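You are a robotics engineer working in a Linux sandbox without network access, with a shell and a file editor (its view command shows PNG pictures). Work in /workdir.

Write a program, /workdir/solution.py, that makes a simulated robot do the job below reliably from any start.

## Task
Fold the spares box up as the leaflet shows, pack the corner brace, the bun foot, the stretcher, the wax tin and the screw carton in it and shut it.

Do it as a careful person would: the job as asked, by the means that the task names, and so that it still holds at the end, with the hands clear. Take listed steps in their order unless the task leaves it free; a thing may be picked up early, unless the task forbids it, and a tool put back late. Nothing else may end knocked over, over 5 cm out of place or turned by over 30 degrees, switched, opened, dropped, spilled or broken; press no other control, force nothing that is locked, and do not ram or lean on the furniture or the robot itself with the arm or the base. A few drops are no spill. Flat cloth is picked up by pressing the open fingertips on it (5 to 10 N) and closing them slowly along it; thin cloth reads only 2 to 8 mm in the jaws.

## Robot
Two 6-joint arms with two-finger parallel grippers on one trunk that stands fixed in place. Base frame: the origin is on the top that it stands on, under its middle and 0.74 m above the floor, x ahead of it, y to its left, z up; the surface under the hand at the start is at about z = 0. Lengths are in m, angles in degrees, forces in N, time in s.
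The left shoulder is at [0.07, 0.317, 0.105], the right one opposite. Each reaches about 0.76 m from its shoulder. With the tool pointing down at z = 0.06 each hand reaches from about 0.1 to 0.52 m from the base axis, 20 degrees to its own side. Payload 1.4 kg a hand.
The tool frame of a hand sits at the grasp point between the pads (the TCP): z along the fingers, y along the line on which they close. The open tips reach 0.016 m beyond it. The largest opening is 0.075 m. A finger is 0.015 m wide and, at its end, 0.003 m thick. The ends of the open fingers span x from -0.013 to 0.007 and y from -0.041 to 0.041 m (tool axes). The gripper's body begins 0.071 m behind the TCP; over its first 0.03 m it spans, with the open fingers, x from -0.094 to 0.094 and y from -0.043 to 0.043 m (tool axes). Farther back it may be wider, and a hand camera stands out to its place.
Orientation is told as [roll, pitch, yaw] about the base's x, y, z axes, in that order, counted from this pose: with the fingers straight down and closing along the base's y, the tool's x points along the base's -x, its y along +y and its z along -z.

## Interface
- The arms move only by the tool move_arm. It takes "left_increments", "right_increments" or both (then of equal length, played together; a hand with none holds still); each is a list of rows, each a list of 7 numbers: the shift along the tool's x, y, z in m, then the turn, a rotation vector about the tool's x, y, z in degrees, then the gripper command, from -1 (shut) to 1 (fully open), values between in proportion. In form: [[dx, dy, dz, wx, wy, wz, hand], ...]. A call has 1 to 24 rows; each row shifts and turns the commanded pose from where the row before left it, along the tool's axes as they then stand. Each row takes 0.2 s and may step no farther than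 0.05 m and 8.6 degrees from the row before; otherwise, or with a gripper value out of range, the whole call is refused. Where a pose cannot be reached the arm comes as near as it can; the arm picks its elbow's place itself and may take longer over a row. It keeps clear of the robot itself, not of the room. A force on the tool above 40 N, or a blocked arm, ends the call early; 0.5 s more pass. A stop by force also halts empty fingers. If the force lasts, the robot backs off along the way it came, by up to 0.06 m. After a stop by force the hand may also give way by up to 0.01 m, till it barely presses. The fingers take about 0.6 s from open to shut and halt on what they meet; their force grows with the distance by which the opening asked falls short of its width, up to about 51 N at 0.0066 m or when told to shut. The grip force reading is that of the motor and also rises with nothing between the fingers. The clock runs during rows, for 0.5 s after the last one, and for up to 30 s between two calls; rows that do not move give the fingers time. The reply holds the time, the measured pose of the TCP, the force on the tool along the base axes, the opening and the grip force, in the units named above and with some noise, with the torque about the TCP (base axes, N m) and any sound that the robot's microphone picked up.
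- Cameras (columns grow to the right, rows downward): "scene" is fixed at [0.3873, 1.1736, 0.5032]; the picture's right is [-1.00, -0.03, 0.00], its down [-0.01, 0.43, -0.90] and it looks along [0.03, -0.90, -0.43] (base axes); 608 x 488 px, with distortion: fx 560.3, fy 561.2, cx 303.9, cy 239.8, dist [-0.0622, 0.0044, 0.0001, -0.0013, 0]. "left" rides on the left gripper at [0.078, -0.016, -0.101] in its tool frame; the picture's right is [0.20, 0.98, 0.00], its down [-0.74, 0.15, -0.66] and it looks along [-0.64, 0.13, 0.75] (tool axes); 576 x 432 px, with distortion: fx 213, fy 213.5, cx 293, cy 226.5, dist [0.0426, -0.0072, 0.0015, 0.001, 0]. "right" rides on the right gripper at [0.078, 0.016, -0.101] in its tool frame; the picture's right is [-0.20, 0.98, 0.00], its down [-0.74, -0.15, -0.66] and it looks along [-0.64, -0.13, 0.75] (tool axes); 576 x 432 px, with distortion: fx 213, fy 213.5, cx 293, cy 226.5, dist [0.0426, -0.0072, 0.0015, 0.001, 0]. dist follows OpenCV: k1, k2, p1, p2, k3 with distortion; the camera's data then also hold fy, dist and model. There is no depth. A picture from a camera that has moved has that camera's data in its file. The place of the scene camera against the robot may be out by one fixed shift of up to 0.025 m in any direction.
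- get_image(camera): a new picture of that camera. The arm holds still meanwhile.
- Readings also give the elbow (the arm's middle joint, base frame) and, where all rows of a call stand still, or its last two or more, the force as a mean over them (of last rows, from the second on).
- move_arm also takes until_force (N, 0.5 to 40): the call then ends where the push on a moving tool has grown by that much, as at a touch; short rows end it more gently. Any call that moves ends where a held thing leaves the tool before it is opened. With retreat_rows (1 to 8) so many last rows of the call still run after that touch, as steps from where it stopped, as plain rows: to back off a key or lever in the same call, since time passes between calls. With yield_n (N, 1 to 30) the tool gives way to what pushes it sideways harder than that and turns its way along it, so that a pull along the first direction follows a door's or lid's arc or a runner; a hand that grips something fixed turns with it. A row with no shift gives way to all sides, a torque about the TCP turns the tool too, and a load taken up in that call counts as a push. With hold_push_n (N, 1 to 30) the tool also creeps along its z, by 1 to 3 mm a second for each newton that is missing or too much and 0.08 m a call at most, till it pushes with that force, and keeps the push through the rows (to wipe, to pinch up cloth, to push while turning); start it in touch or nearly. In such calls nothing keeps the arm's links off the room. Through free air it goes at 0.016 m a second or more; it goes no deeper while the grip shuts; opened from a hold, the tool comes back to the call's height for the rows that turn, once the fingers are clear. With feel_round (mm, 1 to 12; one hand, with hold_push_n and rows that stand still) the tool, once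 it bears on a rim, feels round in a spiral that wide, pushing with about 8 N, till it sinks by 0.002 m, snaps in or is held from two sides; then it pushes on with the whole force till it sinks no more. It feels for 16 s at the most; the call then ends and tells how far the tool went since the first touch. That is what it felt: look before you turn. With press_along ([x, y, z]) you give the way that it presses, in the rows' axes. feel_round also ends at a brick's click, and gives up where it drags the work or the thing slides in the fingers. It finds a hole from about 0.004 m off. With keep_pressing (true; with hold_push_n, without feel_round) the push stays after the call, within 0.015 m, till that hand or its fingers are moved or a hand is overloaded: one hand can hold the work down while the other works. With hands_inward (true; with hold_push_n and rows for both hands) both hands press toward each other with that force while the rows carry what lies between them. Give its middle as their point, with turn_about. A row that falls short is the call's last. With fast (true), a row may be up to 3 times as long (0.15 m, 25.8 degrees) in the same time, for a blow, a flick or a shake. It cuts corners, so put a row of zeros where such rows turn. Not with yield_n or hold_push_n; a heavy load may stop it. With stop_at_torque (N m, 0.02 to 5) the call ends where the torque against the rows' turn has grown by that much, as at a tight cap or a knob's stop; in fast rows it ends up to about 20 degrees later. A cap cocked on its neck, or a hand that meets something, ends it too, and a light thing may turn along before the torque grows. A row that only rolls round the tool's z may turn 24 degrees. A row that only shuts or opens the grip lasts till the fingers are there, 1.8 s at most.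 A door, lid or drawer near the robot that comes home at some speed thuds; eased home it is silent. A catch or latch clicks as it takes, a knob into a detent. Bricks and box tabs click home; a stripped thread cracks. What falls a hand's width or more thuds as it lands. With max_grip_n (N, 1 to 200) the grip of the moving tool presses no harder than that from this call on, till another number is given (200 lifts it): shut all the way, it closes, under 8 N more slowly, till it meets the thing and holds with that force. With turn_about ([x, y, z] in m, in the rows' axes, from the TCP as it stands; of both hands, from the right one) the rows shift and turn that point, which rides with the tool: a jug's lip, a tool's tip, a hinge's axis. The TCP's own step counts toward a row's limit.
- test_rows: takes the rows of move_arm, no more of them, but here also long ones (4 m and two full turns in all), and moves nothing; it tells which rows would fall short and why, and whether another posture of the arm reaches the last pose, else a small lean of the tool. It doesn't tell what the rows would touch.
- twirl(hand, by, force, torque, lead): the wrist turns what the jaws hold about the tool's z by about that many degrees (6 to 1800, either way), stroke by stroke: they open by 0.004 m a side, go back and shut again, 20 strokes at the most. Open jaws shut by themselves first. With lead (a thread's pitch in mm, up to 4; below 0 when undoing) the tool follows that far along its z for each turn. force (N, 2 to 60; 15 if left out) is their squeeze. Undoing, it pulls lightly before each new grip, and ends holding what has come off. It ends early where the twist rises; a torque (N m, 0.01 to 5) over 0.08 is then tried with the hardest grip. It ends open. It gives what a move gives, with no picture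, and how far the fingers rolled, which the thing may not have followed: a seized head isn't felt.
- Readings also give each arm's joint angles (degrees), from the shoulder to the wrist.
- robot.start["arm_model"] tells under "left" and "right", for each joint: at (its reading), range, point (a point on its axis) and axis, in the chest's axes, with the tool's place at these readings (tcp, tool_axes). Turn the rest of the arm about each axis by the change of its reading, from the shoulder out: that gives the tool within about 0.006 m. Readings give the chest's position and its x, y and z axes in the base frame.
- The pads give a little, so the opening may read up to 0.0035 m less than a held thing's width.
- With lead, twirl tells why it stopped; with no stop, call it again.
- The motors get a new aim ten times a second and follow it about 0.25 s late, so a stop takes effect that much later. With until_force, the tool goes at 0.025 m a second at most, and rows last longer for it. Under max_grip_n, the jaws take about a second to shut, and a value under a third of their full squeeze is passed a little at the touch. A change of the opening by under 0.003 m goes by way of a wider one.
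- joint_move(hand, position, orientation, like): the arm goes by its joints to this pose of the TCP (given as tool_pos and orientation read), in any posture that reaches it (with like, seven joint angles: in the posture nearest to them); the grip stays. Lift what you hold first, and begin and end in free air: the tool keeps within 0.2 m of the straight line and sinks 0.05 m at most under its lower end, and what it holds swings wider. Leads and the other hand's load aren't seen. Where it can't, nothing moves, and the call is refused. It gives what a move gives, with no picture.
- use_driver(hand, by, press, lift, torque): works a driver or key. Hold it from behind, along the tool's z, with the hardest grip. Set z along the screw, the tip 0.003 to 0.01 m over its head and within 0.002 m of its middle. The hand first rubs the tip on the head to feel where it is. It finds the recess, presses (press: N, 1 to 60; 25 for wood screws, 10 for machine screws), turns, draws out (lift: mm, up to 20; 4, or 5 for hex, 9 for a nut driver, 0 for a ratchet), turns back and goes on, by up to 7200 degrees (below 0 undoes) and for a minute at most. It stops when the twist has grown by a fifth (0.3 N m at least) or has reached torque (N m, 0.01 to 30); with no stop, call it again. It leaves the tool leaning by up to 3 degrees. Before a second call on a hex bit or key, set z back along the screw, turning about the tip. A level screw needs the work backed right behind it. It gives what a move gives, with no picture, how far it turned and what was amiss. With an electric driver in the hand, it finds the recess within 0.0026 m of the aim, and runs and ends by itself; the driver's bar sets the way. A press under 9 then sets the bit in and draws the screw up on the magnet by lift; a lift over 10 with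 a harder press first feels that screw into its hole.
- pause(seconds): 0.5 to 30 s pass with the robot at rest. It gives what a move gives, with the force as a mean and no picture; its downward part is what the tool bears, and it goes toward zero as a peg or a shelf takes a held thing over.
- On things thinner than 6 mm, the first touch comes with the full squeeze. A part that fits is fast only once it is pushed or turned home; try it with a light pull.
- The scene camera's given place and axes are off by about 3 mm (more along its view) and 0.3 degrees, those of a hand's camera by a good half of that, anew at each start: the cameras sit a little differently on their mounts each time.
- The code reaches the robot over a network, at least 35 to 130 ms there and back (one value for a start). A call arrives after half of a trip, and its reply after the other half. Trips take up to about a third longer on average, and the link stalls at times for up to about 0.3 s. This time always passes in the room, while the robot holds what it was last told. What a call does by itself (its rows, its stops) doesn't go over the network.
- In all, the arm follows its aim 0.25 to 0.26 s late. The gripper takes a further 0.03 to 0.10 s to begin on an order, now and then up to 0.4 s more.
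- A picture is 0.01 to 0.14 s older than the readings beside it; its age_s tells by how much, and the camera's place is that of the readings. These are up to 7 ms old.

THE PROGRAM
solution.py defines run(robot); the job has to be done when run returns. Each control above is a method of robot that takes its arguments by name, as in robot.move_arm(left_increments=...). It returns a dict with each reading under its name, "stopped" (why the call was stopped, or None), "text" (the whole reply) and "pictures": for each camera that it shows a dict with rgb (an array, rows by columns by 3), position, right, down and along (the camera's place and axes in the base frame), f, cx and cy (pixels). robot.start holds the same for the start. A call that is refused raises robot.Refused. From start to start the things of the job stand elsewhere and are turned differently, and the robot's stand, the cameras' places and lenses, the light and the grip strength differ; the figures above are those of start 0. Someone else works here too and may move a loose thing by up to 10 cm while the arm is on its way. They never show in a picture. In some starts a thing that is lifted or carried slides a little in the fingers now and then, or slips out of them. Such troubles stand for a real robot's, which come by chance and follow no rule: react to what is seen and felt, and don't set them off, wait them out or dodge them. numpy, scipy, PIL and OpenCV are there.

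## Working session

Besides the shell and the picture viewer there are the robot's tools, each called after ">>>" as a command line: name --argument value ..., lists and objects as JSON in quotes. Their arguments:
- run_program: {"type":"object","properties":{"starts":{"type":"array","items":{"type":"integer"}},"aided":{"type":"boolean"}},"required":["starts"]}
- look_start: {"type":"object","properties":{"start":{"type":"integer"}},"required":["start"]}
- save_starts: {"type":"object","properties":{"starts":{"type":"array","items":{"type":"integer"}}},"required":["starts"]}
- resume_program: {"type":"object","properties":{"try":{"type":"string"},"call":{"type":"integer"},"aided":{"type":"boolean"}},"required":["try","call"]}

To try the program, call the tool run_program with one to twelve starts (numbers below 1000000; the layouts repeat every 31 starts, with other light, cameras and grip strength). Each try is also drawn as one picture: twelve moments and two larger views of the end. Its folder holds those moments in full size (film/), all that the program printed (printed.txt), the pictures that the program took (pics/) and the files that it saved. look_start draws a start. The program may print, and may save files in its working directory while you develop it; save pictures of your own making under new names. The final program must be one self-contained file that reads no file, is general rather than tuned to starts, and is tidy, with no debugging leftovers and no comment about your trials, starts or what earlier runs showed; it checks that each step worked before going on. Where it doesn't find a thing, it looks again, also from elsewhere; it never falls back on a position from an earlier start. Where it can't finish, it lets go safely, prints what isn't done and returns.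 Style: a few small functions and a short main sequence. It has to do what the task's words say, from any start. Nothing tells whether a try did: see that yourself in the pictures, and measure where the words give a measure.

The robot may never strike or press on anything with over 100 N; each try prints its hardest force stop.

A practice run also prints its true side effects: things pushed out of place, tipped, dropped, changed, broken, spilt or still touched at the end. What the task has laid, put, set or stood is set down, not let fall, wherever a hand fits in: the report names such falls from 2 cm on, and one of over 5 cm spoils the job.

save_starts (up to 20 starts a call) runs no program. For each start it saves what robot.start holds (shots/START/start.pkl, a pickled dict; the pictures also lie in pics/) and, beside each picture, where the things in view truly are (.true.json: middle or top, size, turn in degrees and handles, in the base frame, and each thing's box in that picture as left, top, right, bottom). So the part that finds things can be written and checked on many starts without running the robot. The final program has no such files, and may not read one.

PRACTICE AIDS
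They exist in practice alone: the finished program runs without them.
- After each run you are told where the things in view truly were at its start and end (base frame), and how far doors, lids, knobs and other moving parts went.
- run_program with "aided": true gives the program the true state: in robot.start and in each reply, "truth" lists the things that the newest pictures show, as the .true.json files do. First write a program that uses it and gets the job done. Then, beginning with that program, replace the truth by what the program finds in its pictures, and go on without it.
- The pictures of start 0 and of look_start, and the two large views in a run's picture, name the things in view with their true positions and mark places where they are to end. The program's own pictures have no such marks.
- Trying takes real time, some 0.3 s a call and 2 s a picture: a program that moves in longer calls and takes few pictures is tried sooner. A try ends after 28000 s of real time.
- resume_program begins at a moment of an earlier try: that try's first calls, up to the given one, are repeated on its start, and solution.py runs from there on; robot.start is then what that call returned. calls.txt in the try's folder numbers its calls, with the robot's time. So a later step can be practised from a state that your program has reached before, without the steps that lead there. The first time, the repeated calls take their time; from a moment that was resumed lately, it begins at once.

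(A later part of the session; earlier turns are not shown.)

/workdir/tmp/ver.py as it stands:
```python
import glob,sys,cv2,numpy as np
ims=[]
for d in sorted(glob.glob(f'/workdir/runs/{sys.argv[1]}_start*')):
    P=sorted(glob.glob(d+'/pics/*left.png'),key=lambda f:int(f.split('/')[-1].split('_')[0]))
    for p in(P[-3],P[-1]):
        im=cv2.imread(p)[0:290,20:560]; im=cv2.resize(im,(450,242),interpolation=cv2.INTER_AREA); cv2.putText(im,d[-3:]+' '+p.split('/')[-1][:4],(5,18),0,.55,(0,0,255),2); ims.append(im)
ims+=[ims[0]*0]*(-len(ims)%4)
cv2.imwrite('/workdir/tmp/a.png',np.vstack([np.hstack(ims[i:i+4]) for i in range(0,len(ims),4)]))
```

>>> run_program --starts '[222,223,224,225,226,227,228,229,230,243]' --aided false

```text
start 222: the program ran to its end; ended at 1393 s after 565 calls; force stops 0; side effects: none; picture: runs/116_start222/film.png
truly, at the start (base frame, m): spares box middle [0.321, 0.313, 0.002], turned 120.0 degrees; corner brace middle [0.631, 0.477, 0.016], turned 44.0 degrees; spares box inside top [0.319, 0.312, 0.003], turned 120.0 degrees; bun foot middle [0.488, 0.634, 0.014], turned -130.0 degrees; stretcher middle [0.572, 0.569, 0.011], turned 3.0 degrees; wax tin middle [0.384, -0.161, 0.011], turned 164.0 degrees; screw carton middle [0.275, 0.039, 0.013], turned 22.0 degrees; spares box right side middle [0.258, 0.423, 0.002], turned to 0.0 degrees (shut 90.0, open 0.0); spares box right back ear middle [0.163, 0.369, 0.002], turned to 0.0 degrees (shut 90.0, open 0.0); spares box right front ear middle [0.353, 0.478, 0.002], turned to -0.0 degrees (shut 90.0, open 0.0); tape measure middle [0.198, -0.071, 0.019], turned -49.0 degrees; spares box right lid wing middle [0.074, 0.306, 0.002], turned to 0.0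 degrees (shut 90.0, open 0.0); spares box back wall middle [0.226, 0.259, 0.002], turned to -0.0 degrees (shut 90.0, open 0.0); spares box front wall middle [0.416, 0.368, 0.002], turned to -0.0 degrees (shut 90.0, open 0.0); spares box wall top middle [0.441, 0.382, 0.002], turned to -0.0 degrees (shut 90.0, open 0.0); spares box lid middle [0.135, 0.207, 0.002], turned to 0.0 degrees (shut 90.0, open 0.0)
truly, at the end (base frame, m): spares box middle [0.382, 0.311, 0.002], turned 146.0 degrees; tape measure middle [0.198, -0.071, 0.019], turned -49.0 degrees; spares box right side middle [0.297, 0.368, 0.027], turned to 89.5 degrees (shut 90.0, open 0.0); spares box right lid wing middle [0.302, 0.362, 0.029], turned to 96.5 degrees (shut 90.0, open 0.0); spares box wall top middle [0.427, 0.378, 0.053], turned to 82.8 degrees (shut 90.0, open 0.0); spares box right back ear middle [0.276, 0.286, 0.027], turned to 90.6 degrees (shut 90.0, open 0.0); spares box front wall middle [0.429, 0.381, 0.027], turned to 89.5 degrees (shut 90.0, open 0.0); spares box inner wall middle [0.425, 0.375, 0.028], turned to 96.3 degrees (shut 90.0, open 0.0); spares box lid middle [0.379, 0.307, 0.049], turned to 92.2 degrees (shut 90.0, open 0.0); leaflet middle [0.569, 0.069, 0.133], turned -133.0 degrees
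truly, parts that move: spares box right side turns from 90 (shut) to 0 (open) degrees: 0 at the start, 0 to 138.8 on the way, 89.5 at the end; spares box right back ear turns from 90 (shut) to 0 (open) degrees: 0 at the start, -8.7 to 165.8 on the way, 90.6 at the end; spares box right front ear turns from 90 (shut) to 0 (open) degrees: -0 at the start, -8.7 to 137.1 on the way, 89.6 at the end; spares box right lid wing turns from 90 (shut) to 0 (open) degrees: 0 at the start, 0 to 168.4 on the way, 96.5 at the end; spares box back wall turns from 90 (shut) to 0 (open) degrees: -0 at the start, -3.4 to 90.5 on the way, 90.5 at the end; spares box front wall turns from 90 (shut) to 0 (open) degrees: -0 at the start, -0.6 to 91.4 on the way, 89.5 at the end; spares box wall top turns from 90 (shut) to 0 (open) degrees: -0 at the start, -2 to 88.3 on the way, 82.8 at the end; spares box lid turns from 90 (shut) to 0 (open) degrees: 0 at the start, -0.5 to 92.2 on the way, 92.2 at the end

start 223: the program ran to its end; ended at 1412 s after 558 calls; force stops 1, the hardest at 40 N; side effects: none; picture: runs/116_start223/film.png
truly, at the start (base frame, m): spares box middle [0.28, 0.348, 0.002], turned 151.0 degrees; corner brace middle [0.375, 0.608, 0.016], turned -49.0 degrees; spares box inside top [0.279, 0.346, 0.003], turned 151.0 degrees; bun foot middle [0.585, 0.419, 0.014], turned -146.0 degrees; stretcher middle [0.566, 0.662, 0.011], turned -163.0 degrees; wax tin middle [0.316, -0.171, 0.011], turned -132.0 degrees; screw carton middle [0.223, -0.184, 0.013], turned -130.0 degrees; spares box right front ear middle [0.221, 0.505, 0.002], turned to -0.0 degrees (shut 90.0, open 0.0); spares box right side middle [0.168, 0.409, 0.002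], turned to 0.0 degrees (shut 90.0, open 0.0); spares box front wall middle [0.332, 0.444, 0.002], turned to -0.0 degrees (shut 90.0, open 0.0); spares box wall top middle [0.346, 0.469, 0.002], turned to -0.0 degrees (shut 90.0, open 0.0); tape measure middle [0.198, -0.071, 0.019], turned -49.0 degrees; spares box inner wall middle [0.36, 0.494, 0.002], turned to -0.0 degrees (shut 90.0, open 0.0); spares box right back ear middle [0.116, 0.313, 0.002], turned to 0.0 degrees (shut 90.0, open 0.0); spares box back wall middle [0.227, 0.252, 0.002], turned to -0.0 degrees (shut 90.0, open 0.0); leaflet middle [0.522, 0.025, 0.133], turned -131.0 degrees
truly, at the end (base frame, m): spares box middle [0.37, 0.301, 0.002], turned 145.0 degrees; tape measure middle [0.198, -0.071, 0.019], turned -49.0 degrees; spares box right side middle [0.286, 0.359, 0.027], turned to 89.5 degrees (shut 90.0, open 0.0); spares box right lid wing middle [0.29, 0.354, 0.029], turned to 92.6 degrees (shut 90.0, open 0.0); leaflet middle [0.522, 0.025, 0.133], turned -131.0 degrees; spares box wall top middle [0.416, 0.368, 0.053], turned to 84.2 degrees (shut 90.0, open 0.0); spares box right back ear middle [0.264, 0.276, 0.027], turned to 90.0 degrees (shut 90.0, open 0.0); spares box front wall middle [0.418, 0.37, 0.027], turned to 89.5 degrees (shut 90.0, open 0.0); spares box inner wall middle [0.414, 0.364, 0.028], turned to 95.0 degrees (shut 90.0, open 0.0); spares box lid middle [0.367, 0.297, 0.049], turned to 92.2 degrees (shut 90.0, open 0.0)
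truly, parts that move: spares box right front ear turns from 90 (shut) to 0 (open) degrees: -0 at the start, -19.7 to 135.8 on the way, 89.6 at the end; spares box right side turns from 90 (shut) to 0 (open) degrees: 0 at the start, 0 to 143.4 on the way, 89.5 at the end; spares box front wall turns from 90 (shut) to 0 (open) degrees: -0 at the start, -0.5 to 90.7 on the way, 89.5 at the end; spares box wall top turns from 90 (shut) to 0 (open) degrees: -0 at the start, -1.6 to 91.2 on the way, 84.2 at the end; spares box inner wall turns from 90 (shut) to 0 (open) degrees: -0 at the start, -0.1 to 122.4 on the way, 95 at the end; spares box right back ear turns from 90 (shut) to 0 (open) degrees: 0 at the start, -19.6 to 165.6 on the way, 90 at the end; spares box back wall turns from 90 (shut) to 0 (open) degrees: -0 at the start, -1.5 to 90.5 on the way, 90.5 at the end; spares box left front ear turns from 90 (shut) to 0 (open) degrees: -0 at the start, -19 to 138 on the way, 89.6 at the end
Trying again: the left arm fell short (out of reach).
Trying again: the left arm fell short (out of reach).

start 224: the program ran to its end; ended at 1354 s after 540 calls; force stops 0; side effects: none; picture: runs/116_start224/film.png
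truly, at the start (base frame, m): spares box middle [0.272, 0.232, 0.002], turned 137.0 degrees; corner brace middle [0.436, 0.483, 0.016], turned -46.0 degrees; spares box inside top [0.27, 0.231, 0.003], turned 137.0 degrees; bun foot middle [0.519, 0.321, 0.014], turned -175.0 degrees; stretcher middle [0.592, 0.538, 0.011], turned -115.0 degrees; wax tin middle [0.362, -0.236, 0.011], turned 0.0 degrees; screw carton middle [0.283, -0.177, 0.013], turned -105.0 degrees; spares box right front ear middle [0.253, 0.399, 0.002], turned to -0.0 degrees (shut 90.0, open 0.0); tape measure middle [0.128, -0.141, 0.019], turned -49.0 degrees; spares box left lid wing middle [0.209, -0.007, 0.002], turned to 0.0 degrees (shut 90.0, open 0.0); spares box right side middle [0.178, 0.319, 0.002], turned to 0.0 degrees (shut 90.0, open 0.0); leaflet middle [0.513, 0.01, 0.133], turned -135.0 degrees; spares box inner wall middle [0.385, 0.354, 0.002], turned to -0.0 degrees (shut 90.0, open 0.0); spares box wall top middle [0.366, 0.334, 0.002], turned to -0.0 degrees (shut 90.0, open 0.0); spares box left back ear middle [0.29, 0.066, 0.002], turned to 0.0 degrees (shut 90.0, open 0.0); spares box front wall middle [0.346, 0.312, 0.002], turned to -0.0 degrees (shut 90.0, open 0.0)
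truly, at the end (base frame, m): spares box middle [0.387, 0.296, 0.002], turned 144.0 degrees; tape measure middle [0.128, -0.141, 0.019], turned -49.0 degrees; spares box right side middle [0.304, 0.356, 0.027], turned to 89.5 degrees (shut 90.0, open 0.0); spares box right lid wing middle [0.309, 0.35, 0.029], turned to 96.2 degrees (shut 90.0, open 0.0); leaflet middle [0.513, 0.01, 0.133], turned -135.0 degrees; spares box wall top middle [0.434, 0.362, 0.053], turned to 87.1 degrees (shut 90.0, open 0.0); spares box right back ear middle [0.28, 0.274, 0.027], turned to 90.0 degrees (shut 90.0, open 0.0); spares box front wall middle [0.436, 0.364, 0.027], turned to 89.4 degrees (shut 90.0, open 0.0); spares box inner wall middle [0.432, 0.358, 0.028], turned to 92.1 degrees (shut 90.0, open 0.0); spares box lid middle [0.384, 0.292, 0.049], turned to 92.1 degrees (shut 90.0, open 0.0)
truly, parts that move: spares box right front ear turns from 90 (shut) to 0 (open) degrees: -0 at the start, -18.7 to 136.7 on the way, 89.6 at the end; spares box left lid wing turns from 90 (shut) to 0 (open) degrees: 0 at the start, 0 to 112.5 on the way, 87.9 at the end; spares box right side turns from 90 (shut) to 0 (open) degrees: 0 at the start, 0 to 143 on the way, 89.5 at the end; spares box inner wall turns from 90 (shut) to 0 (open) degrees: -0 at the start, -0.1 to 121.9 on the way, 92.1 at the end; spares box wall top turns from 90 (shut) to 0 (open) degrees: -0 at the start, -2.2 to 91.6 on the way, 87.1 at the end; spares box left back ear turns from 90 (shut) to 0 (open) degrees: 0 at the start, -18.5 to 163.1 on the way, 90 at the end; spares box front wall turns from 90 (shut) to 0 (open) degrees: -0 at the start, -0.4 to 91.2 on the way, 89.4 at the end; spares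 box right back ear turns from 90 (shut) to 0 (open) degrees: 0 at the start, -18.7 to 167.7 on the way, 90 at the end

start 225: the program ran to its end; ended at 1510 s after 606 calls; force stops 1, the hardest at 40 N; side effects: none; picture: runs/116_start225/film.png
truly, at the start (base frame, m): spares box middle [0.312, 0.323, 0.002], turned 110.0 degrees; corner brace middle [0.466, 0.571, 0.016], turned -135.0 degrees; spares box inside top [0.311, 0.323, 0.003], turned 110.0 degrees; bun foot middle [0.541, 0.486, 0.014], turned -129.0 degrees; stretcher middle [0.636, 0.578, 0.011], turned -128.0 degrees; wax tin middle [0.279, -0.311, 0.011], turned -177.0 degrees; screw carton middle [0.345, -0.181, 0.013], turned -76.0 degrees; spares box right back ear middle [0.166, 0.404, 0.002], turned to 0.0 degrees (shut 90.0, open 0.0); spares box right side middle [0.268, 0.442, 0.002], turned to 0.0 degrees (shut 90.0, open 0.0); spares box right lid wing middle [0.068, 0.357, 0.002], turned to 0.0 degrees (shut 90.0, open 0.0); tape measure middle [0.198, -0.071, 0.019], turned -49.0 degrees; spares box right front ear middle [0.371, 0.481, 0.002], turned to -0.0 degrees (shut 90.0, open 0.0); spares box back wall middle [0.21, 0.285, 0.002], turned to -0.0 degrees (shut 90.0, open 0.0); spares box lid middle [0.112, 0.248, 0.002], turned to 0.0 degrees (shut 90.0, open 0.0); spares box front wall middle [0.415, 0.362, 0.002], turned to -0.0 degrees (shut 90.0, open 0.0); spares box wall top middle [0.442, 0.372, 0.002], turned to -0.0 degrees (shut 90.0, open 0.0)
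truly, at the end (base frame, m): tape measure middle [0.198, -0.071, 0.019], turned -49.0 degrees; spares box right side middle [0.29, 0.363, 0.027], turned to 89.5 degrees (shut 90.0, open 0.0); spares box right lid wing middle [0.293, 0.358, 0.029], turned to 92.5 degrees (shut 90.0, open 0.0); spares box wall top middle [0.419, 0.372, 0.053], turned to 84.6 degrees (shut 90.0, open 0.0); spares box right back ear middle [0.267, 0.281, 0.027], turned to 90.5 degrees (shut 90.0, open 0.0); spares box front wall middle [0.421, 0.374, 0.027], turned to 89.5 degrees (shut 90.0, open 0.0); spares box inner wall middle [0.417, 0.369, 0.028], turned to 94.6 degrees (shut 90.0, open 0.0); spares box lid middle [0.371, 0.301, 0.049], turned to 92.2 degrees (shut 90.0, open 0.0)
truly, parts that move: spares box right back ear turns from 90 (shut) to 0 (open) degrees: 0 at the start, -17.2 to 166.2 on the way, 90.5 at the end; spares box right side turns from 90 (shut) to 0 (open) degrees: 0 at the start, 0 to 142.5 on the way, 89.5 at the end; spares box right lid wing turns from 90 (shut) to 0 (open) degrees: 0 at the start, 0 to 161.6 on the way, 92.5 at the end; spares box right front ear turns from 90 (shut) to 0 (open) degrees: -0 at the start, -17.3 to 135.9 on the way, 89.6 at the end; spares box back wall turns from 90 (shut) to 0 (open) degrees: -0 at the start, -5.7 to 90.5 on the way, 90.4 at the end; spares box lid turns from 90 (shut) to 0 (open) degrees: 0 at the start, -0.5 to 92.2 on the way, 92.2 at the end; spares box front wall turns from 90 (shut) to 0 (open) degrees: -0 at the start, -0.4 to 90.8 on the way, 89.5 at the end; spares box wall top turns from 90 (shut) to 0 (open) degrees: -0 at the start, -1.3 to 90.6 on the way, 84.6 at the end
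Trying again: the left arm fell short (stopped in row 3 (left hand): the force on the tool passed its limit at 40 N (the readings are from after the stop)).
Trying again: the left arm fell short (out of reach).
Trying again: the corner brace has moved.
Trying again: it slipped from the fingers.

start 226: the program ran to its end; ended at 1409 s after 562 calls; force stops 0; side effects: none; picture: runs/116_start226/film.png
truly, at the start (base frame, m): spares box middle [0.298, 0.292, 0.002], turned 148.0 degrees; corner brace middle [0.446, 0.502, 0.016], turned 102.0 degrees; spares box inside top [0.297, 0.29, 0.003], turned 148.0 degrees; bun foot middle [0.375, 0.575, 0.014], turned -26.0 degrees; stretcher middle [0.582, 0.545, 0.011], turned -96.0 degrees; wax tin middle [0.248, -0.187, 0.011], turned 151.0 degrees; screw carton middle [0.334, -0.248, 0.013], turned 13.0 degrees; spares box right front ear middle [0.247, 0.452, 0.002], turned to -0.0 degrees (shut 90.0, open 0.0); spares box right side middle [0.189, 0.358, 0.002], turned to 0.0 degrees (shut 90.0, open 0.0); tape measure middle [0.163, -0.106, 0.019], turned -49.0 degrees; spares box wall top middle [0.371, 0.41, 0.002], turned to -0.0 degrees (shut 90.0, open 0.0); spares box inner wall middle [0.385, 0.434, 0.002], turned to -0.0 degrees (shut 90.0, open 0.0); spares box front wall middle [0.355, 0.385, 0.002], turned to -0.0 degrees (shut 90.0, open 0.0); spares box right back ear middle [0.132, 0.265, 0.002], turned to 0.0 degrees (shut 90.0, open 0.0); spares box left lid wing middle [0.283, 0.045, 0.002], turned to 0.0 degrees (shut 90.0, open 0.0); spares box lid flap middle [0.132, 0.024, 0.002], turned to 0.0 degrees (shut 90.0, open 0.0)
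truly, at the end (base frame, m): tape measure middle [0.163, -0.106, 0.019], turned -49.0 degrees; spares box right side middle [0.29, 0.364, 0.027], turned to 89.5 degrees (shut 90.0, open 0.0); spares box right lid wing middle [0.292, 0.36, 0.029], turned to 89.2 degrees (shut 90.0, open 0.0); leaflet middle [0.504, 0.041, 0.133], turned -139.0 degrees; spares box wall top middle [0.42, 0.371, 0.053], turned to 84.9 degrees (shut 90.0, open 0.0); spares box right back ear middle [0.266, 0.282, 0.027], turned to 90.3 degrees (shut 90.0, open 0.0); spares box front wall middle [0.422, 0.373, 0.027], turned to 89.5 degrees (shut 90.0, open 0.0); spares box inner wall middle [0.418, 0.367, 0.028], turned to 94.2 degrees (shut 90.0, open 0.0); spares box lid middle [0.37, 0.301, 0.049], turned to 92.2 degrees (shut 90.0, open 0.0)
truly, parts that move: spares box right front ear turns from 90 (shut) to 0 (open) degrees: -0 at the start, -21.6 to 136.5 on the way, 89.6 at the end; spares box right side turns from 90 (shut) to 0 (open) degrees: 0 at the start, 0 to 144.1 on the way, 89.5 at the end; spares box wall top turns from 90 (shut) to 0 (open) degrees: -0 at the start, -1.8 to 92 on the way, 84.9 at the end; spares box inner wall turns from 90 (shut) to 0 (open) degrees: -0 at the start, -0.1 to 122.2 on the way, 94.2 at the end; spares box front wall turns from 90 (shut) to 0 (open) degrees: -0 at the start, -0.7 to 90.7 on the way, 89.5 at the end; spares box right back ear turns from 90 (shut) to 0 (open) degrees: 0 at the start, -21.5 to 168.4 on the way, 90.3 at the end; spares box left lid wing turns from 90 (shut) to 0 (open) degrees: 0 at the start, 0 to 114.3 on the way, 87.9 at the end; spares box lid flap turns from 90 (shut) to 0 (open) degrees: 0 at the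 start, 0 to 172 on the way, 99.7 at the end

start 227: the program ran to its end; ended at 1418 s after 561 calls; force stops 1, the hardest at 40 N; side effects: none; picture: runs/116_start227/film.png
truly, at the start (base frame, m): spares box middle [0.351, 0.329, 0.002], turned 135.0 degrees; corner brace middle [0.518, 0.509, 0.016], turned -48.0 degrees; spares box inside top [0.35, 0.327, 0.003], turned 135.0 degrees; bun foot middle [0.657, 0.336, 0.014], turned -90.0 degrees; stretcher middle [0.655, 0.557, 0.011], turned -37.0 degrees; wax tin middle [0.165, -0.201, 0.011], turned -172.0 degrees; screw carton middle [0.275, -0.129, 0.013], turned -108.0 degrees; spares box right side middle [0.26, 0.418, 0.002], turned to 0.0 degrees (shut 90.0, open 0.0); spares box right front ear middle [0.338, 0.496, 0.002], turned to -0.0 degrees (shut 90.0, open 0.0); spares box right back ear middle [0.184, 0.34, 0.002], turned to 0.0 degrees (shut 90.0, open 0.0); tape measure middle [0.198, -0.071, 0.019], turned -49.0 degrees; spares box right lid wing middle [0.115, 0.256, 0.002], turned to 0.0 degrees (shut 90.0, open 0.0); spares box front wall middle [0.428, 0.407, 0.002], turned to -0.0 degrees (shut 90.0, open 0.0); spares box wall top middle [0.448, 0.427, 0.002], turned to -0.0 degrees (shut 90.0, open 0.0); spares box back wall middle [0.274, 0.25, 0.002], turned to -0.0 degrees (shut 90.0, open 0.0); spares box inner wall middle [0.468, 0.448, 0.002], turned to -0.0 degrees (shut 90.0, open 0.0)
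truly, at the end (base frame, m): spares box middle [0.378, 0.297, 0.002], turned 144.0 degrees; tape measure middle [0.198, -0.071, 0.019], turned -49.0 degrees; spares box right side middle [0.296, 0.356, 0.027], turned to 89.5 degrees (shut 90.0, open 0.0); spares box right lid wing middle [0.298, 0.351, 0.029], turned to 90.6 degrees (shut 90.0, open 0.0); spares box wall top middle [0.426, 0.362, 0.053], turned to 86.8 degrees (shut 90.0, open 0.0); leaflet middle [0.504, 0.097, 0.133], turned -133.0 degrees; spares box right back ear middle [0.272, 0.274, 0.027], turned to 90.2 degrees (shut 90.0, open 0.0); spares box front wall middle [0.428, 0.365, 0.027], turned to 89.4 degrees (shut 90.0, open 0.0); spares box inner wall middle [0.423, 0.359, 0.028], turned to 92.4 degrees (shut 90.0, open 0.0); spares box lid middle [0.376, 0.293, 0.049], turned to 92.1 degrees (shut 90.0, open 0.0)
truly, parts that move: spares box right side turns from 90 (shut) to 0 (open) degrees: 0 at the start, 0 to 142.8 on the way, 89.5 at the end; spares box right front ear turns from 90 (shut) to 0 (open) degrees: -0 at the start, -18.2 to 136.8 on the way, 89.6 at the end; spares box right back ear turns from 90 (shut) to 0 (open) degrees: 0 at the start, -18.2 to 166.4 on the way, 90.2 at the end; spares box right lid wing turns from 90 (shut) to 0 (open) degrees: 0 at the start, 0 to 158.2 on the way, 90.6 at the end; spares box front wall turns from 90 (shut) to 0 (open) degrees: -0 at the start, -0.5 to 92.9 on the way, 89.4 at the end; spares box wall top turns from 90 (shut) to 0 (open) degrees: -0 at the start, -2.2 to 91.7 on the way, 86.8 at the end; spares box back wall turns from 90 (shut) to 0 (open) degrees: -0 at the start, -3.6 to 90.5 on the way, 90.5 at the end;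 spares box inner wall turns from 90 (shut) to 0 (open) degrees: -0 at the start, -0 to 123.5 on the way, 92.4 at the end
Trying again: it slipped from the fingers.

start 228: the program ran to its end; ended at 1449 s after 577 calls; force stops 2, the hardest at 40 N; side effects: none; picture: runs/116_start228/film.png
truly, at the start (base frame, m): spares box middle [0.27, 0.351, 0.002], turned 157.0 degrees; corner brace middle [0.382, 0.618, 0.016], turned 133.0 degrees; spares box inside top [0.27, 0.35, 0.003], turned 157.0 degrees; bun foot middle [0.538, 0.541, 0.014], turned 51.0 degrees; stretcher middle [0.537, 0.691, 0.011], turned -36.0 degrees; wax tin middle [0.177, -0.201, 0.011], turned 173.0 degrees; screw carton middle [0.361, -0.128, 0.013], turned 165.0 degrees; spares box right front ear middle [0.197, 0.502, 0.002], turned to -0.0 degrees (shut 90.0, open 0.0); spares box right side middle [0.153, 0.401, 0.002], turned to 0.0 degrees (shut 90.0, open 0.0); spares box wall top middle [0.325, 0.479, 0.002], turned to -0.0 degrees (shut 90.0, open 0.0); spares box front wall middle [0.313, 0.452, 0.002], turned to -0.0 degrees (shut 90.0, open 0.0); spares box inner wall middle [0.336, 0.505, 0.002], turned to -0.0 degrees (shut 90.0, open 0.0); tape measure middle [0.198, -0.071, 0.019], turned -49.0 degrees; spares box right back ear middle [0.111, 0.3, 0.002], turned to 0.0 degrees (shut 90.0, open 0.0); spares box back wall middle [0.228, 0.25, 0.002], turned to -0.0 degrees (shut 90.0, open 0.0); spares box left front ear middle [0.43, 0.403, 0.002], turned to -0.0 degrees (shut 90.0, open 0.0)
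truly, at the end (base frame, m): spares box middle [0.376, 0.303, 0.002], turned 145.0 degrees; tape measure middle [0.198, -0.071, 0.019], turned -49.0 degrees; spares box right side middle [0.292, 0.361, 0.027], turned to 89.5 degrees (shut 90.0, open 0.0); spares box right lid wing middle [0.295, 0.357, 0.029], turned to 91.2 degrees (shut 90.0, open 0.0); spares box wall top middle [0.422, 0.37, 0.053], turned to 86.1 degrees (shut 90.0, open 0.0); spares box right back ear middle [0.27, 0.279, 0.027], turned to 90.0 degrees (shut 90.0, open 0.0); spares box front wall middle [0.424, 0.373, 0.027], turned to 89.4 degrees (shut 90.0, open 0.0); spares box inner wall middle [0.42, 0.367, 0.028], turned to 93.0 degrees (shut 90.0, open 0.0); spares box lid middle [0.373, 0.3, 0.049], turned to 92.2 degrees (shut 90.0, open 0.0); leaflet middle [0.533, 0.089, 0.133], turned -130.0 degrees
truly, parts that move: spares box right front ear turns from 90 (shut) to 0 (open) degrees: -0 at the start, -14.1 to 136.6 on the way, 89.6 at the end; spares box right side turns from 90 (shut) to 0 (open) degrees: 0 at the start, 0 to 141.4 on the way, 89.5 at the end; spares box wall top turns from 90 (shut) to 0 (open) degrees: -0 at the start, -1.6 to 91.5 on the way, 86.1 at the end; spares box front wall turns from 90 (shut) to 0 (open) degrees: -0 at the start, -0.3 to 90.9 on the way, 89.4 at the end; spares box inner wall turns from 90 (shut) to 0 (open) degrees: -0 at the start, -0.1 to 125 on the way, 93 at the end; spares box right back ear turns from 90 (shut) to 0 (open) degrees: 0 at the start, -14.1 to 167.7 on the way, 90 at the end; spares box back wall turns from 90 (shut) to 0 (open) degrees: -0 at the start, -4.7 to 90.5 on the way, 90.5 at the end; spares box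 left front ear turns from 90 (shut) to 0 (open) degrees: -0 at the start, -19.1 to 137.1 on the way, 89.6 at the end
Trying again: the left arm fell short (stopped in row 2 (left hand): the force on the tool passed its limit at 40 N (the readings are from after the stop)).
Trying again: the left arm fell short (stopped in row 3 (left hand): the force on the tool passed its limit at 40 N (the readings are from after the stop)).

start 229: the program ran to its end; ended at 1364 s after 560 calls; force stops 0; side effects: none; picture: runs/116_start229/film.png
truly, at the start (base frame, m): spares box middle [0.29, 0.249, 0.002], turned 135.0 degrees; corner brace middle [0.36, 0.546, 0.016], turned 82.0 degrees; spares box inside top [0.289, 0.248, 0.003], turned 135.0 degrees; bun foot middle [0.587, 0.372, 0.014], turned -113.0 degrees; stretcher middle [0.558, 0.469, 0.011], turned -125.0 degrees; wax tin middle [0.279, -0.292, 0.011], turned -35.0 degrees; screw carton middle [0.327, -0.146, 0.013], turned -122.0 degrees; spares box right front ear middle [0.277, 0.416, 0.002], turned to -0.0 degrees (shut 90.0, open 0.0); spares box right side middle [0.199, 0.338, 0.002], turned to 0.0 degrees (shut 90.0, open 0.0); tape measure middle [0.128, -0.141, 0.019], turned -49.0 degrees; spares box right back ear middle [0.123, 0.26, 0.002], turned to 0.0 degrees (shut 90.0, open 0.0); spares box front wall middle [0.367, 0.327, 0.002], turned to -0.0 degrees (shut 90.0, open 0.0); spares box wall top middle [0.387, 0.348, 0.002], turned to -0.0 degrees (shut 90.0, open 0.0); spares box left lid wing middle [0.221, 0.012, 0.002], turned to 0.0 degrees (shut 90.0, open 0.0); spares box inner wall middle [0.407, 0.368, 0.002], turned to -0.0 degrees (shut 90.0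, open 0.0); spares box left back ear middle [0.304, 0.082, 0.002], turned to 0.0 degrees (shut 90.0, open 0.0)
truly, at the end (base frame, m): spares box middle [0.381, 0.304, 0.002], turned 144.0 degrees; tape measure middle [0.128, -0.141, 0.019], turned -49.0 degrees; spares box right side middle [0.299, 0.364, 0.027], turned to 89.5 degrees (shut 90.0, open 0.0); spares box right lid wing middle [0.304, 0.358, 0.029], turned to 97.3 degrees (shut 90.0, open 0.0); leaflet middle [0.528, 0.038, 0.133], turned -132.0 degrees; spares box wall top middle [0.429, 0.37, 0.053], turned to 84.2 degrees (shut 90.0, open 0.0); spares box right back ear middle [0.275, 0.282, 0.027], turned to 90.6 degrees (shut 90.0, open 0.0); spares box front wall middle [0.431, 0.372, 0.027], turned to 89.5 degrees (shut 90.0, open 0.0); spares box inner wall middle [0.427, 0.367, 0.028], turned to 94.9 degrees (shut 90.0, open 0.0); spares box lid middle [0.379, 0.3, 0.049], turned to 92.2 degrees (shut 90.0, open 0.0)
truly, parts that move: spares box right front ear turns from 90 (shut) to 0 (open) degrees: -0 at the start, -13.6 to 136.9 on the way, 89.6 at the end; spares box right side turns from 90 (shut) to 0 (open) degrees: 0 at the start, 0 to 141.1 on the way, 89.5 at the end; spares box right back ear turns from 90 (shut) to 0 (open) degrees: 0 at the start, -13.5 to 167.4 on the way, 90.6 at the end; spares box front wall turns from 90 (shut) to 0 (open) degrees: -0 at the start, -0.2 to 90.8 on the way, 89.5 at the end; spares box wall top turns from 90 (shut) to 0 (open) degrees: -0 at the start, -1.4 to 90.8 on the way, 84.2 at the end; spares box left lid wing turns from 90 (shut) to 0 (open) degrees: 0 at the start, 0 to 113.2 on the way, 87.9 at the end; spares box inner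 wall turns from 90 (shut) to 0 (open) degrees: -0 at the start, -0.1 to 122.9 on the way, 94.9 at the end; spares box left back ear turns from 90 (shut) to 0 (open) degrees: 0 at the start, -19.5 to 158 on the way, 90 at the end
Trying again: the flap stands at only 86 degrees.

start 230: the program ran to its end; ended at 1274 s after 521 calls; force stops 0; side effects: none; picture: runs/116_start230/film.png
truly, at the start (base frame, m): spares box middle [0.358, 0.333, 0.002], turned 104.0 degrees; corner brace middle [0.701, 0.613, 0.016], turned -2.0 degrees; spares box inside top [0.356, 0.333, 0.003], turned 104.0 degrees; bun foot middle [0.611, 0.445, 0.014], turned 37.0 degrees; stretcher middle [0.586, 0.533, 0.011], turned -140.0 degrees; wax tin middle [0.384, -0.135, 0.011], turned -42.0 degrees; screw carton middle [0.151, -0.167, 0.013], turned 23.0 degrees; spares box right back ear middle [0.221, 0.43, 0.002], turned to 0.0 degrees (shut 90.0, open 0.0); spares box right side middle [0.327, 0.456, 0.002], turned to 0.0 degrees (shut 90.0, open 0.0); tape measure middle [0.198, -0.071, 0.019], turned -49.0 degrees; spares box right lid wing middle [0.118, 0.393, 0.002], turned to 0.0 degrees (shut 90.0, open 0.0); spares box right front ear middle [0.434, 0.483, 0.002], turned to -0.0 degrees (shut 90.0, open 0.0); spares box back wall middle [0.251, 0.306, 0.002], turned to -0.0 degrees (shut 90.0, open 0.0); spares box lid middle [0.15, 0.281, 0.002], turned to 0.0 degrees (shut 90.0, open 0.0); spares box front wall middle [0.464, 0.36, 0.002], turned to -0.0 degrees (shut 90.0, open 0.0); spares box lid flap middle [0.053, 0.257, 0.002], turned to 0.0 degrees (shut 90.0, open 0.0)
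truly, at the end (base frame, m): spares box middle [0.375, 0.302, 0.002], turned 144.0 degrees; tape measure middle [0.198, -0.071, 0.019], turned -49.0 degrees; spares box right side middle [0.293, 0.361, 0.027], turned to 89.5 degrees (shut 90.0, open 0.0); spares box right lid wing middle [0.296, 0.356, 0.029], turned to 91.6 degrees (shut 90.0, open 0.0); spares box wall top middle [0.423, 0.367, 0.053], turned to 83.3 degrees (shut 90.0, open 0.0); spares box right back ear middle [0.268, 0.279, 0.027], turned to 90.2 degrees (shut 90.0, open 0.0); spares box front wall middle [0.425, 0.37, 0.027], turned to 89.5 degrees (shut 90.0, open 0.0); spares box inner wall middle [0.42, 0.364, 0.028], turned to 95.9 degrees (shut 90.0, open 0.0); spares box lid middle [0.372, 0.298, 0.049], turned to 92.2 degrees (shut 90.0, open 0.0)
truly, parts that move: spares box right back ear turns from 90 (shut) to 0 (open) degrees: 0 at the start, -19.5 to 166.9 on the way, 90.2 at the end; spares box right side turns from 90 (shut) to 0 (open) degrees: 0 at the start, 0 to 143.3 on the way, 89.5 at the end; spares box right lid wing turns from 90 (shut) to 0 (open) degrees: 0 at the start, 0 to 160.4 on the way, 91.6 at the end; spares box right front ear turns from 90 (shut) to 0 (open) degrees: -0 at the start, -19.6 to 137.1 on the way, 89.6 at the end; spares box back wall turns from 90 (shut) to 0 (open) degrees: -0 at the start, -3.9 to 90.5 on the way, 90.5 at the end; spares box lid turns from 90 (shut) to 0 (open) degrees: 0 at the start, -0.5 to 92.2 on the way, 92.2 at the end; spares box front wall turns from 90 (shut) to 0 (open) degrees: -0 at the start, -0.4 to 92.5 on the way, 89.5 at the end; spares box lid flap turns from 90 (shut) to 0 (open) degrees: 0 at the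 start, 0 to 172 on the way, 99.3 at the end

start 243: the program ran to its end; ended at 1334 s after 534 calls; force stops 1, the hardest at 40 N; side effects: none; picture: runs/116_start243/film.png
truly, at the start (base frame, m): spares box middle [0.364, 0.357, 0.002], turned 103.0 degrees; corner brace middle [0.454, 0.599, 0.016], turned 90.0 degrees; spares box inside top [0.362, 0.356, 0.003], turned 103.0 degrees; bun foot middle [0.61, 0.49, 0.014], turned -96.0 degrees; stretcher middle [0.715, 0.59, 0.011], turned 17.0 degrees; wax tin middle [0.261, -0.162, 0.011], turned 124.0 degrees; screw carton middle [0.39, -0.174, 0.013], turned 179.0 degrees; spares box right back ear middle [0.229, 0.455, 0.002], turned to 0.0 degrees (shut 90.0, open 0.0); spares box right side middle [0.335, 0.48, 0.002], turned to 0.0 degrees (shut 90.0, open 0.0); spares box right lid wing middle [0.126, 0.421, 0.002], turned to 0.0 degrees (shut 90.0, open 0.0); tape measure middle [0.198, -0.071, 0.019], turned -49.0 degrees; spares box back wall middle [0.257, 0.332, 0.002], turned to -0.0 degrees (shut 90.0, open 0.0); spares box lid middle [0.155, 0.308, 0.002], turned to 0.0 degrees (shut 90.0, open 0.0); spares box lid flap middle [0.058, 0.285, 0.002], turned to 0.0 degrees (shut 90.0, open 0.0); spares box front wall middle [0.471, 0.382, 0.002], turned to -0.0 degrees (shut 90.0, open 0.0); spares box wall top middle [0.499, 0.388, 0.002], turned to -0.0 degrees (shut 90.0, open 0.0)
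truly, at the end (base frame, m): spares box middle [0.393, 0.305, 0.002], turned 144.0 degrees; tape measure middle [0.198, -0.071, 0.019], turned -49.0 degrees; spares box right side middle [0.31, 0.365, 0.027], turned to 89.5 degrees (shut 90.0, open 0.0); spares box right lid wing middle [0.313, 0.36, 0.029], turned to 90.5 degrees (shut 90.0, open 0.0); spares box wall top middle [0.44, 0.37, 0.053], turned to 85.7 degrees (shut 90.0, open 0.0); spares box right back ear middle [0.286, 0.283, 0.027], turned to 90.9 degrees (shut 90.0, open 0.0); spares box front wall middle [0.442, 0.373, 0.027], turned to 89.5 degrees (shut 90.0, open 0.0); spares box inner wall middle [0.438, 0.367, 0.028], turned to 93.5 degrees (shut 90.0, open 0.0); spares box lid middle [0.39, 0.301, 0.049], turned to 92.1 degrees (shut 90.0, open 0.0)
truly, parts that move: spares box right back ear turns from 90 (shut) to 0 (open) degrees: 0 at the start, -11.2 to 167.7 on the way, 90.9 at the end; spares box right side turns from 90 (shut) to 0 (open) degrees: 0 at the start, 0 to 140 on the way, 89.5 at the end; spares box right lid wing turns from 90 (shut) to 0 (open) degrees: 0 at the start, 0 to 158 on the way, 90.5 at the end; spares box back wall turns from 90 (shut) to 0 (open) degrees: -0 at the start, -3.1 to 90.5 on the way, 90.5 at the end; spares box lid turns from 90 (shut) to 0 (open) degrees: 0 at the start, -0.5 to 92.1 on the way, 92.1 at the end; spares box lid flap turns from 90 (shut) to 0 (open) degrees: 0 at the start, 0 to 172 on the way, 99.3 at the end; spares box front wall turns from 90 (shut) to 0 (open) degrees: -0 at the start, -1.5 to 92.5 on the way, 89.5 at the end; spares box wall top turns from 90 (shut) to 0 (open) degrees: -0 at the start, -3.2 to 91.5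 on the way, 85.7 at the end
Trying again: the left side stands at only 75 degrees.
```

```bash
cd /workdir && cmp solution.py tmp/solution113.py && echo same && python3 tmp/ver.py 116; ls -la tmp/a.png; wc solution.py
```

```text
same
-rw-r--r-- 1 agent agent 2903753 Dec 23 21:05 tmp/a.png
 1961 12542 96392 solution.py
```

View /workdir/tmp/a.png

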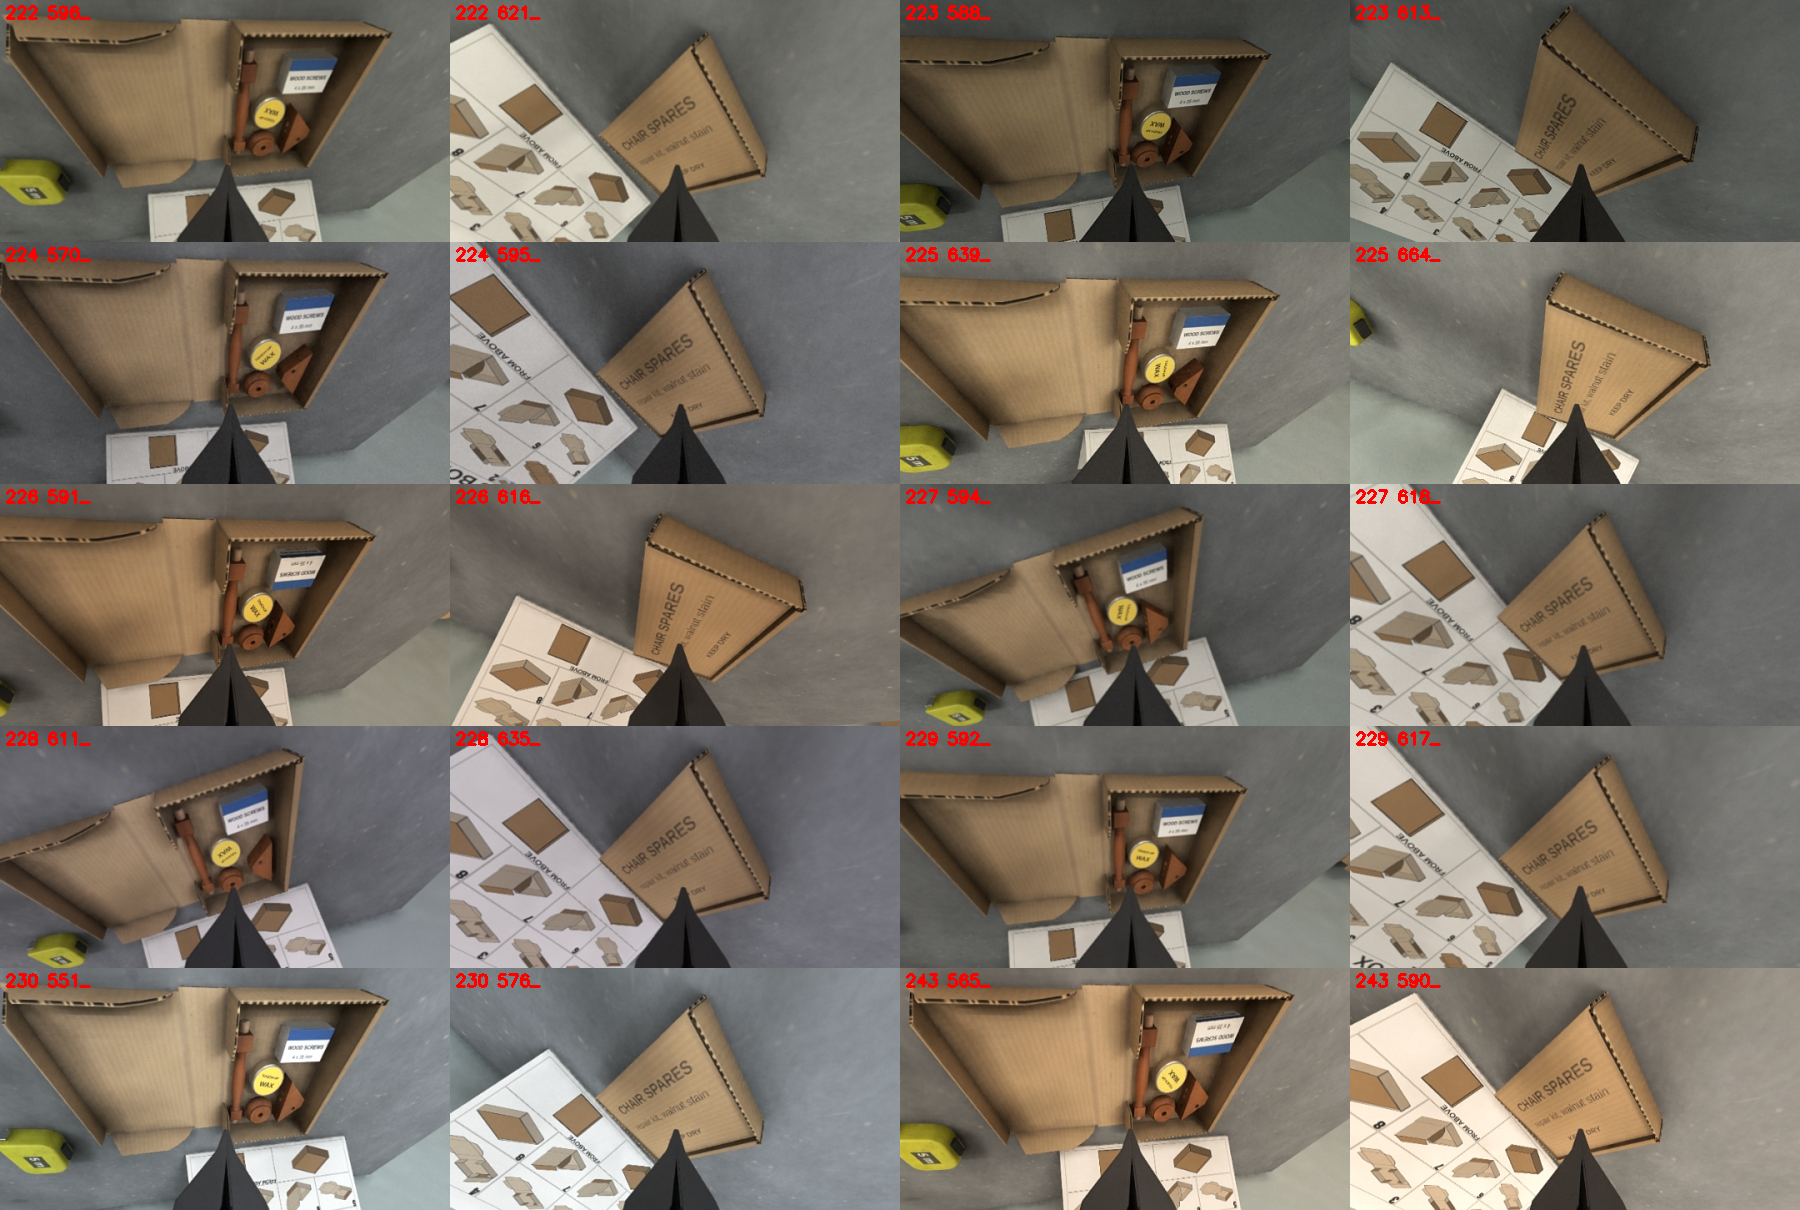

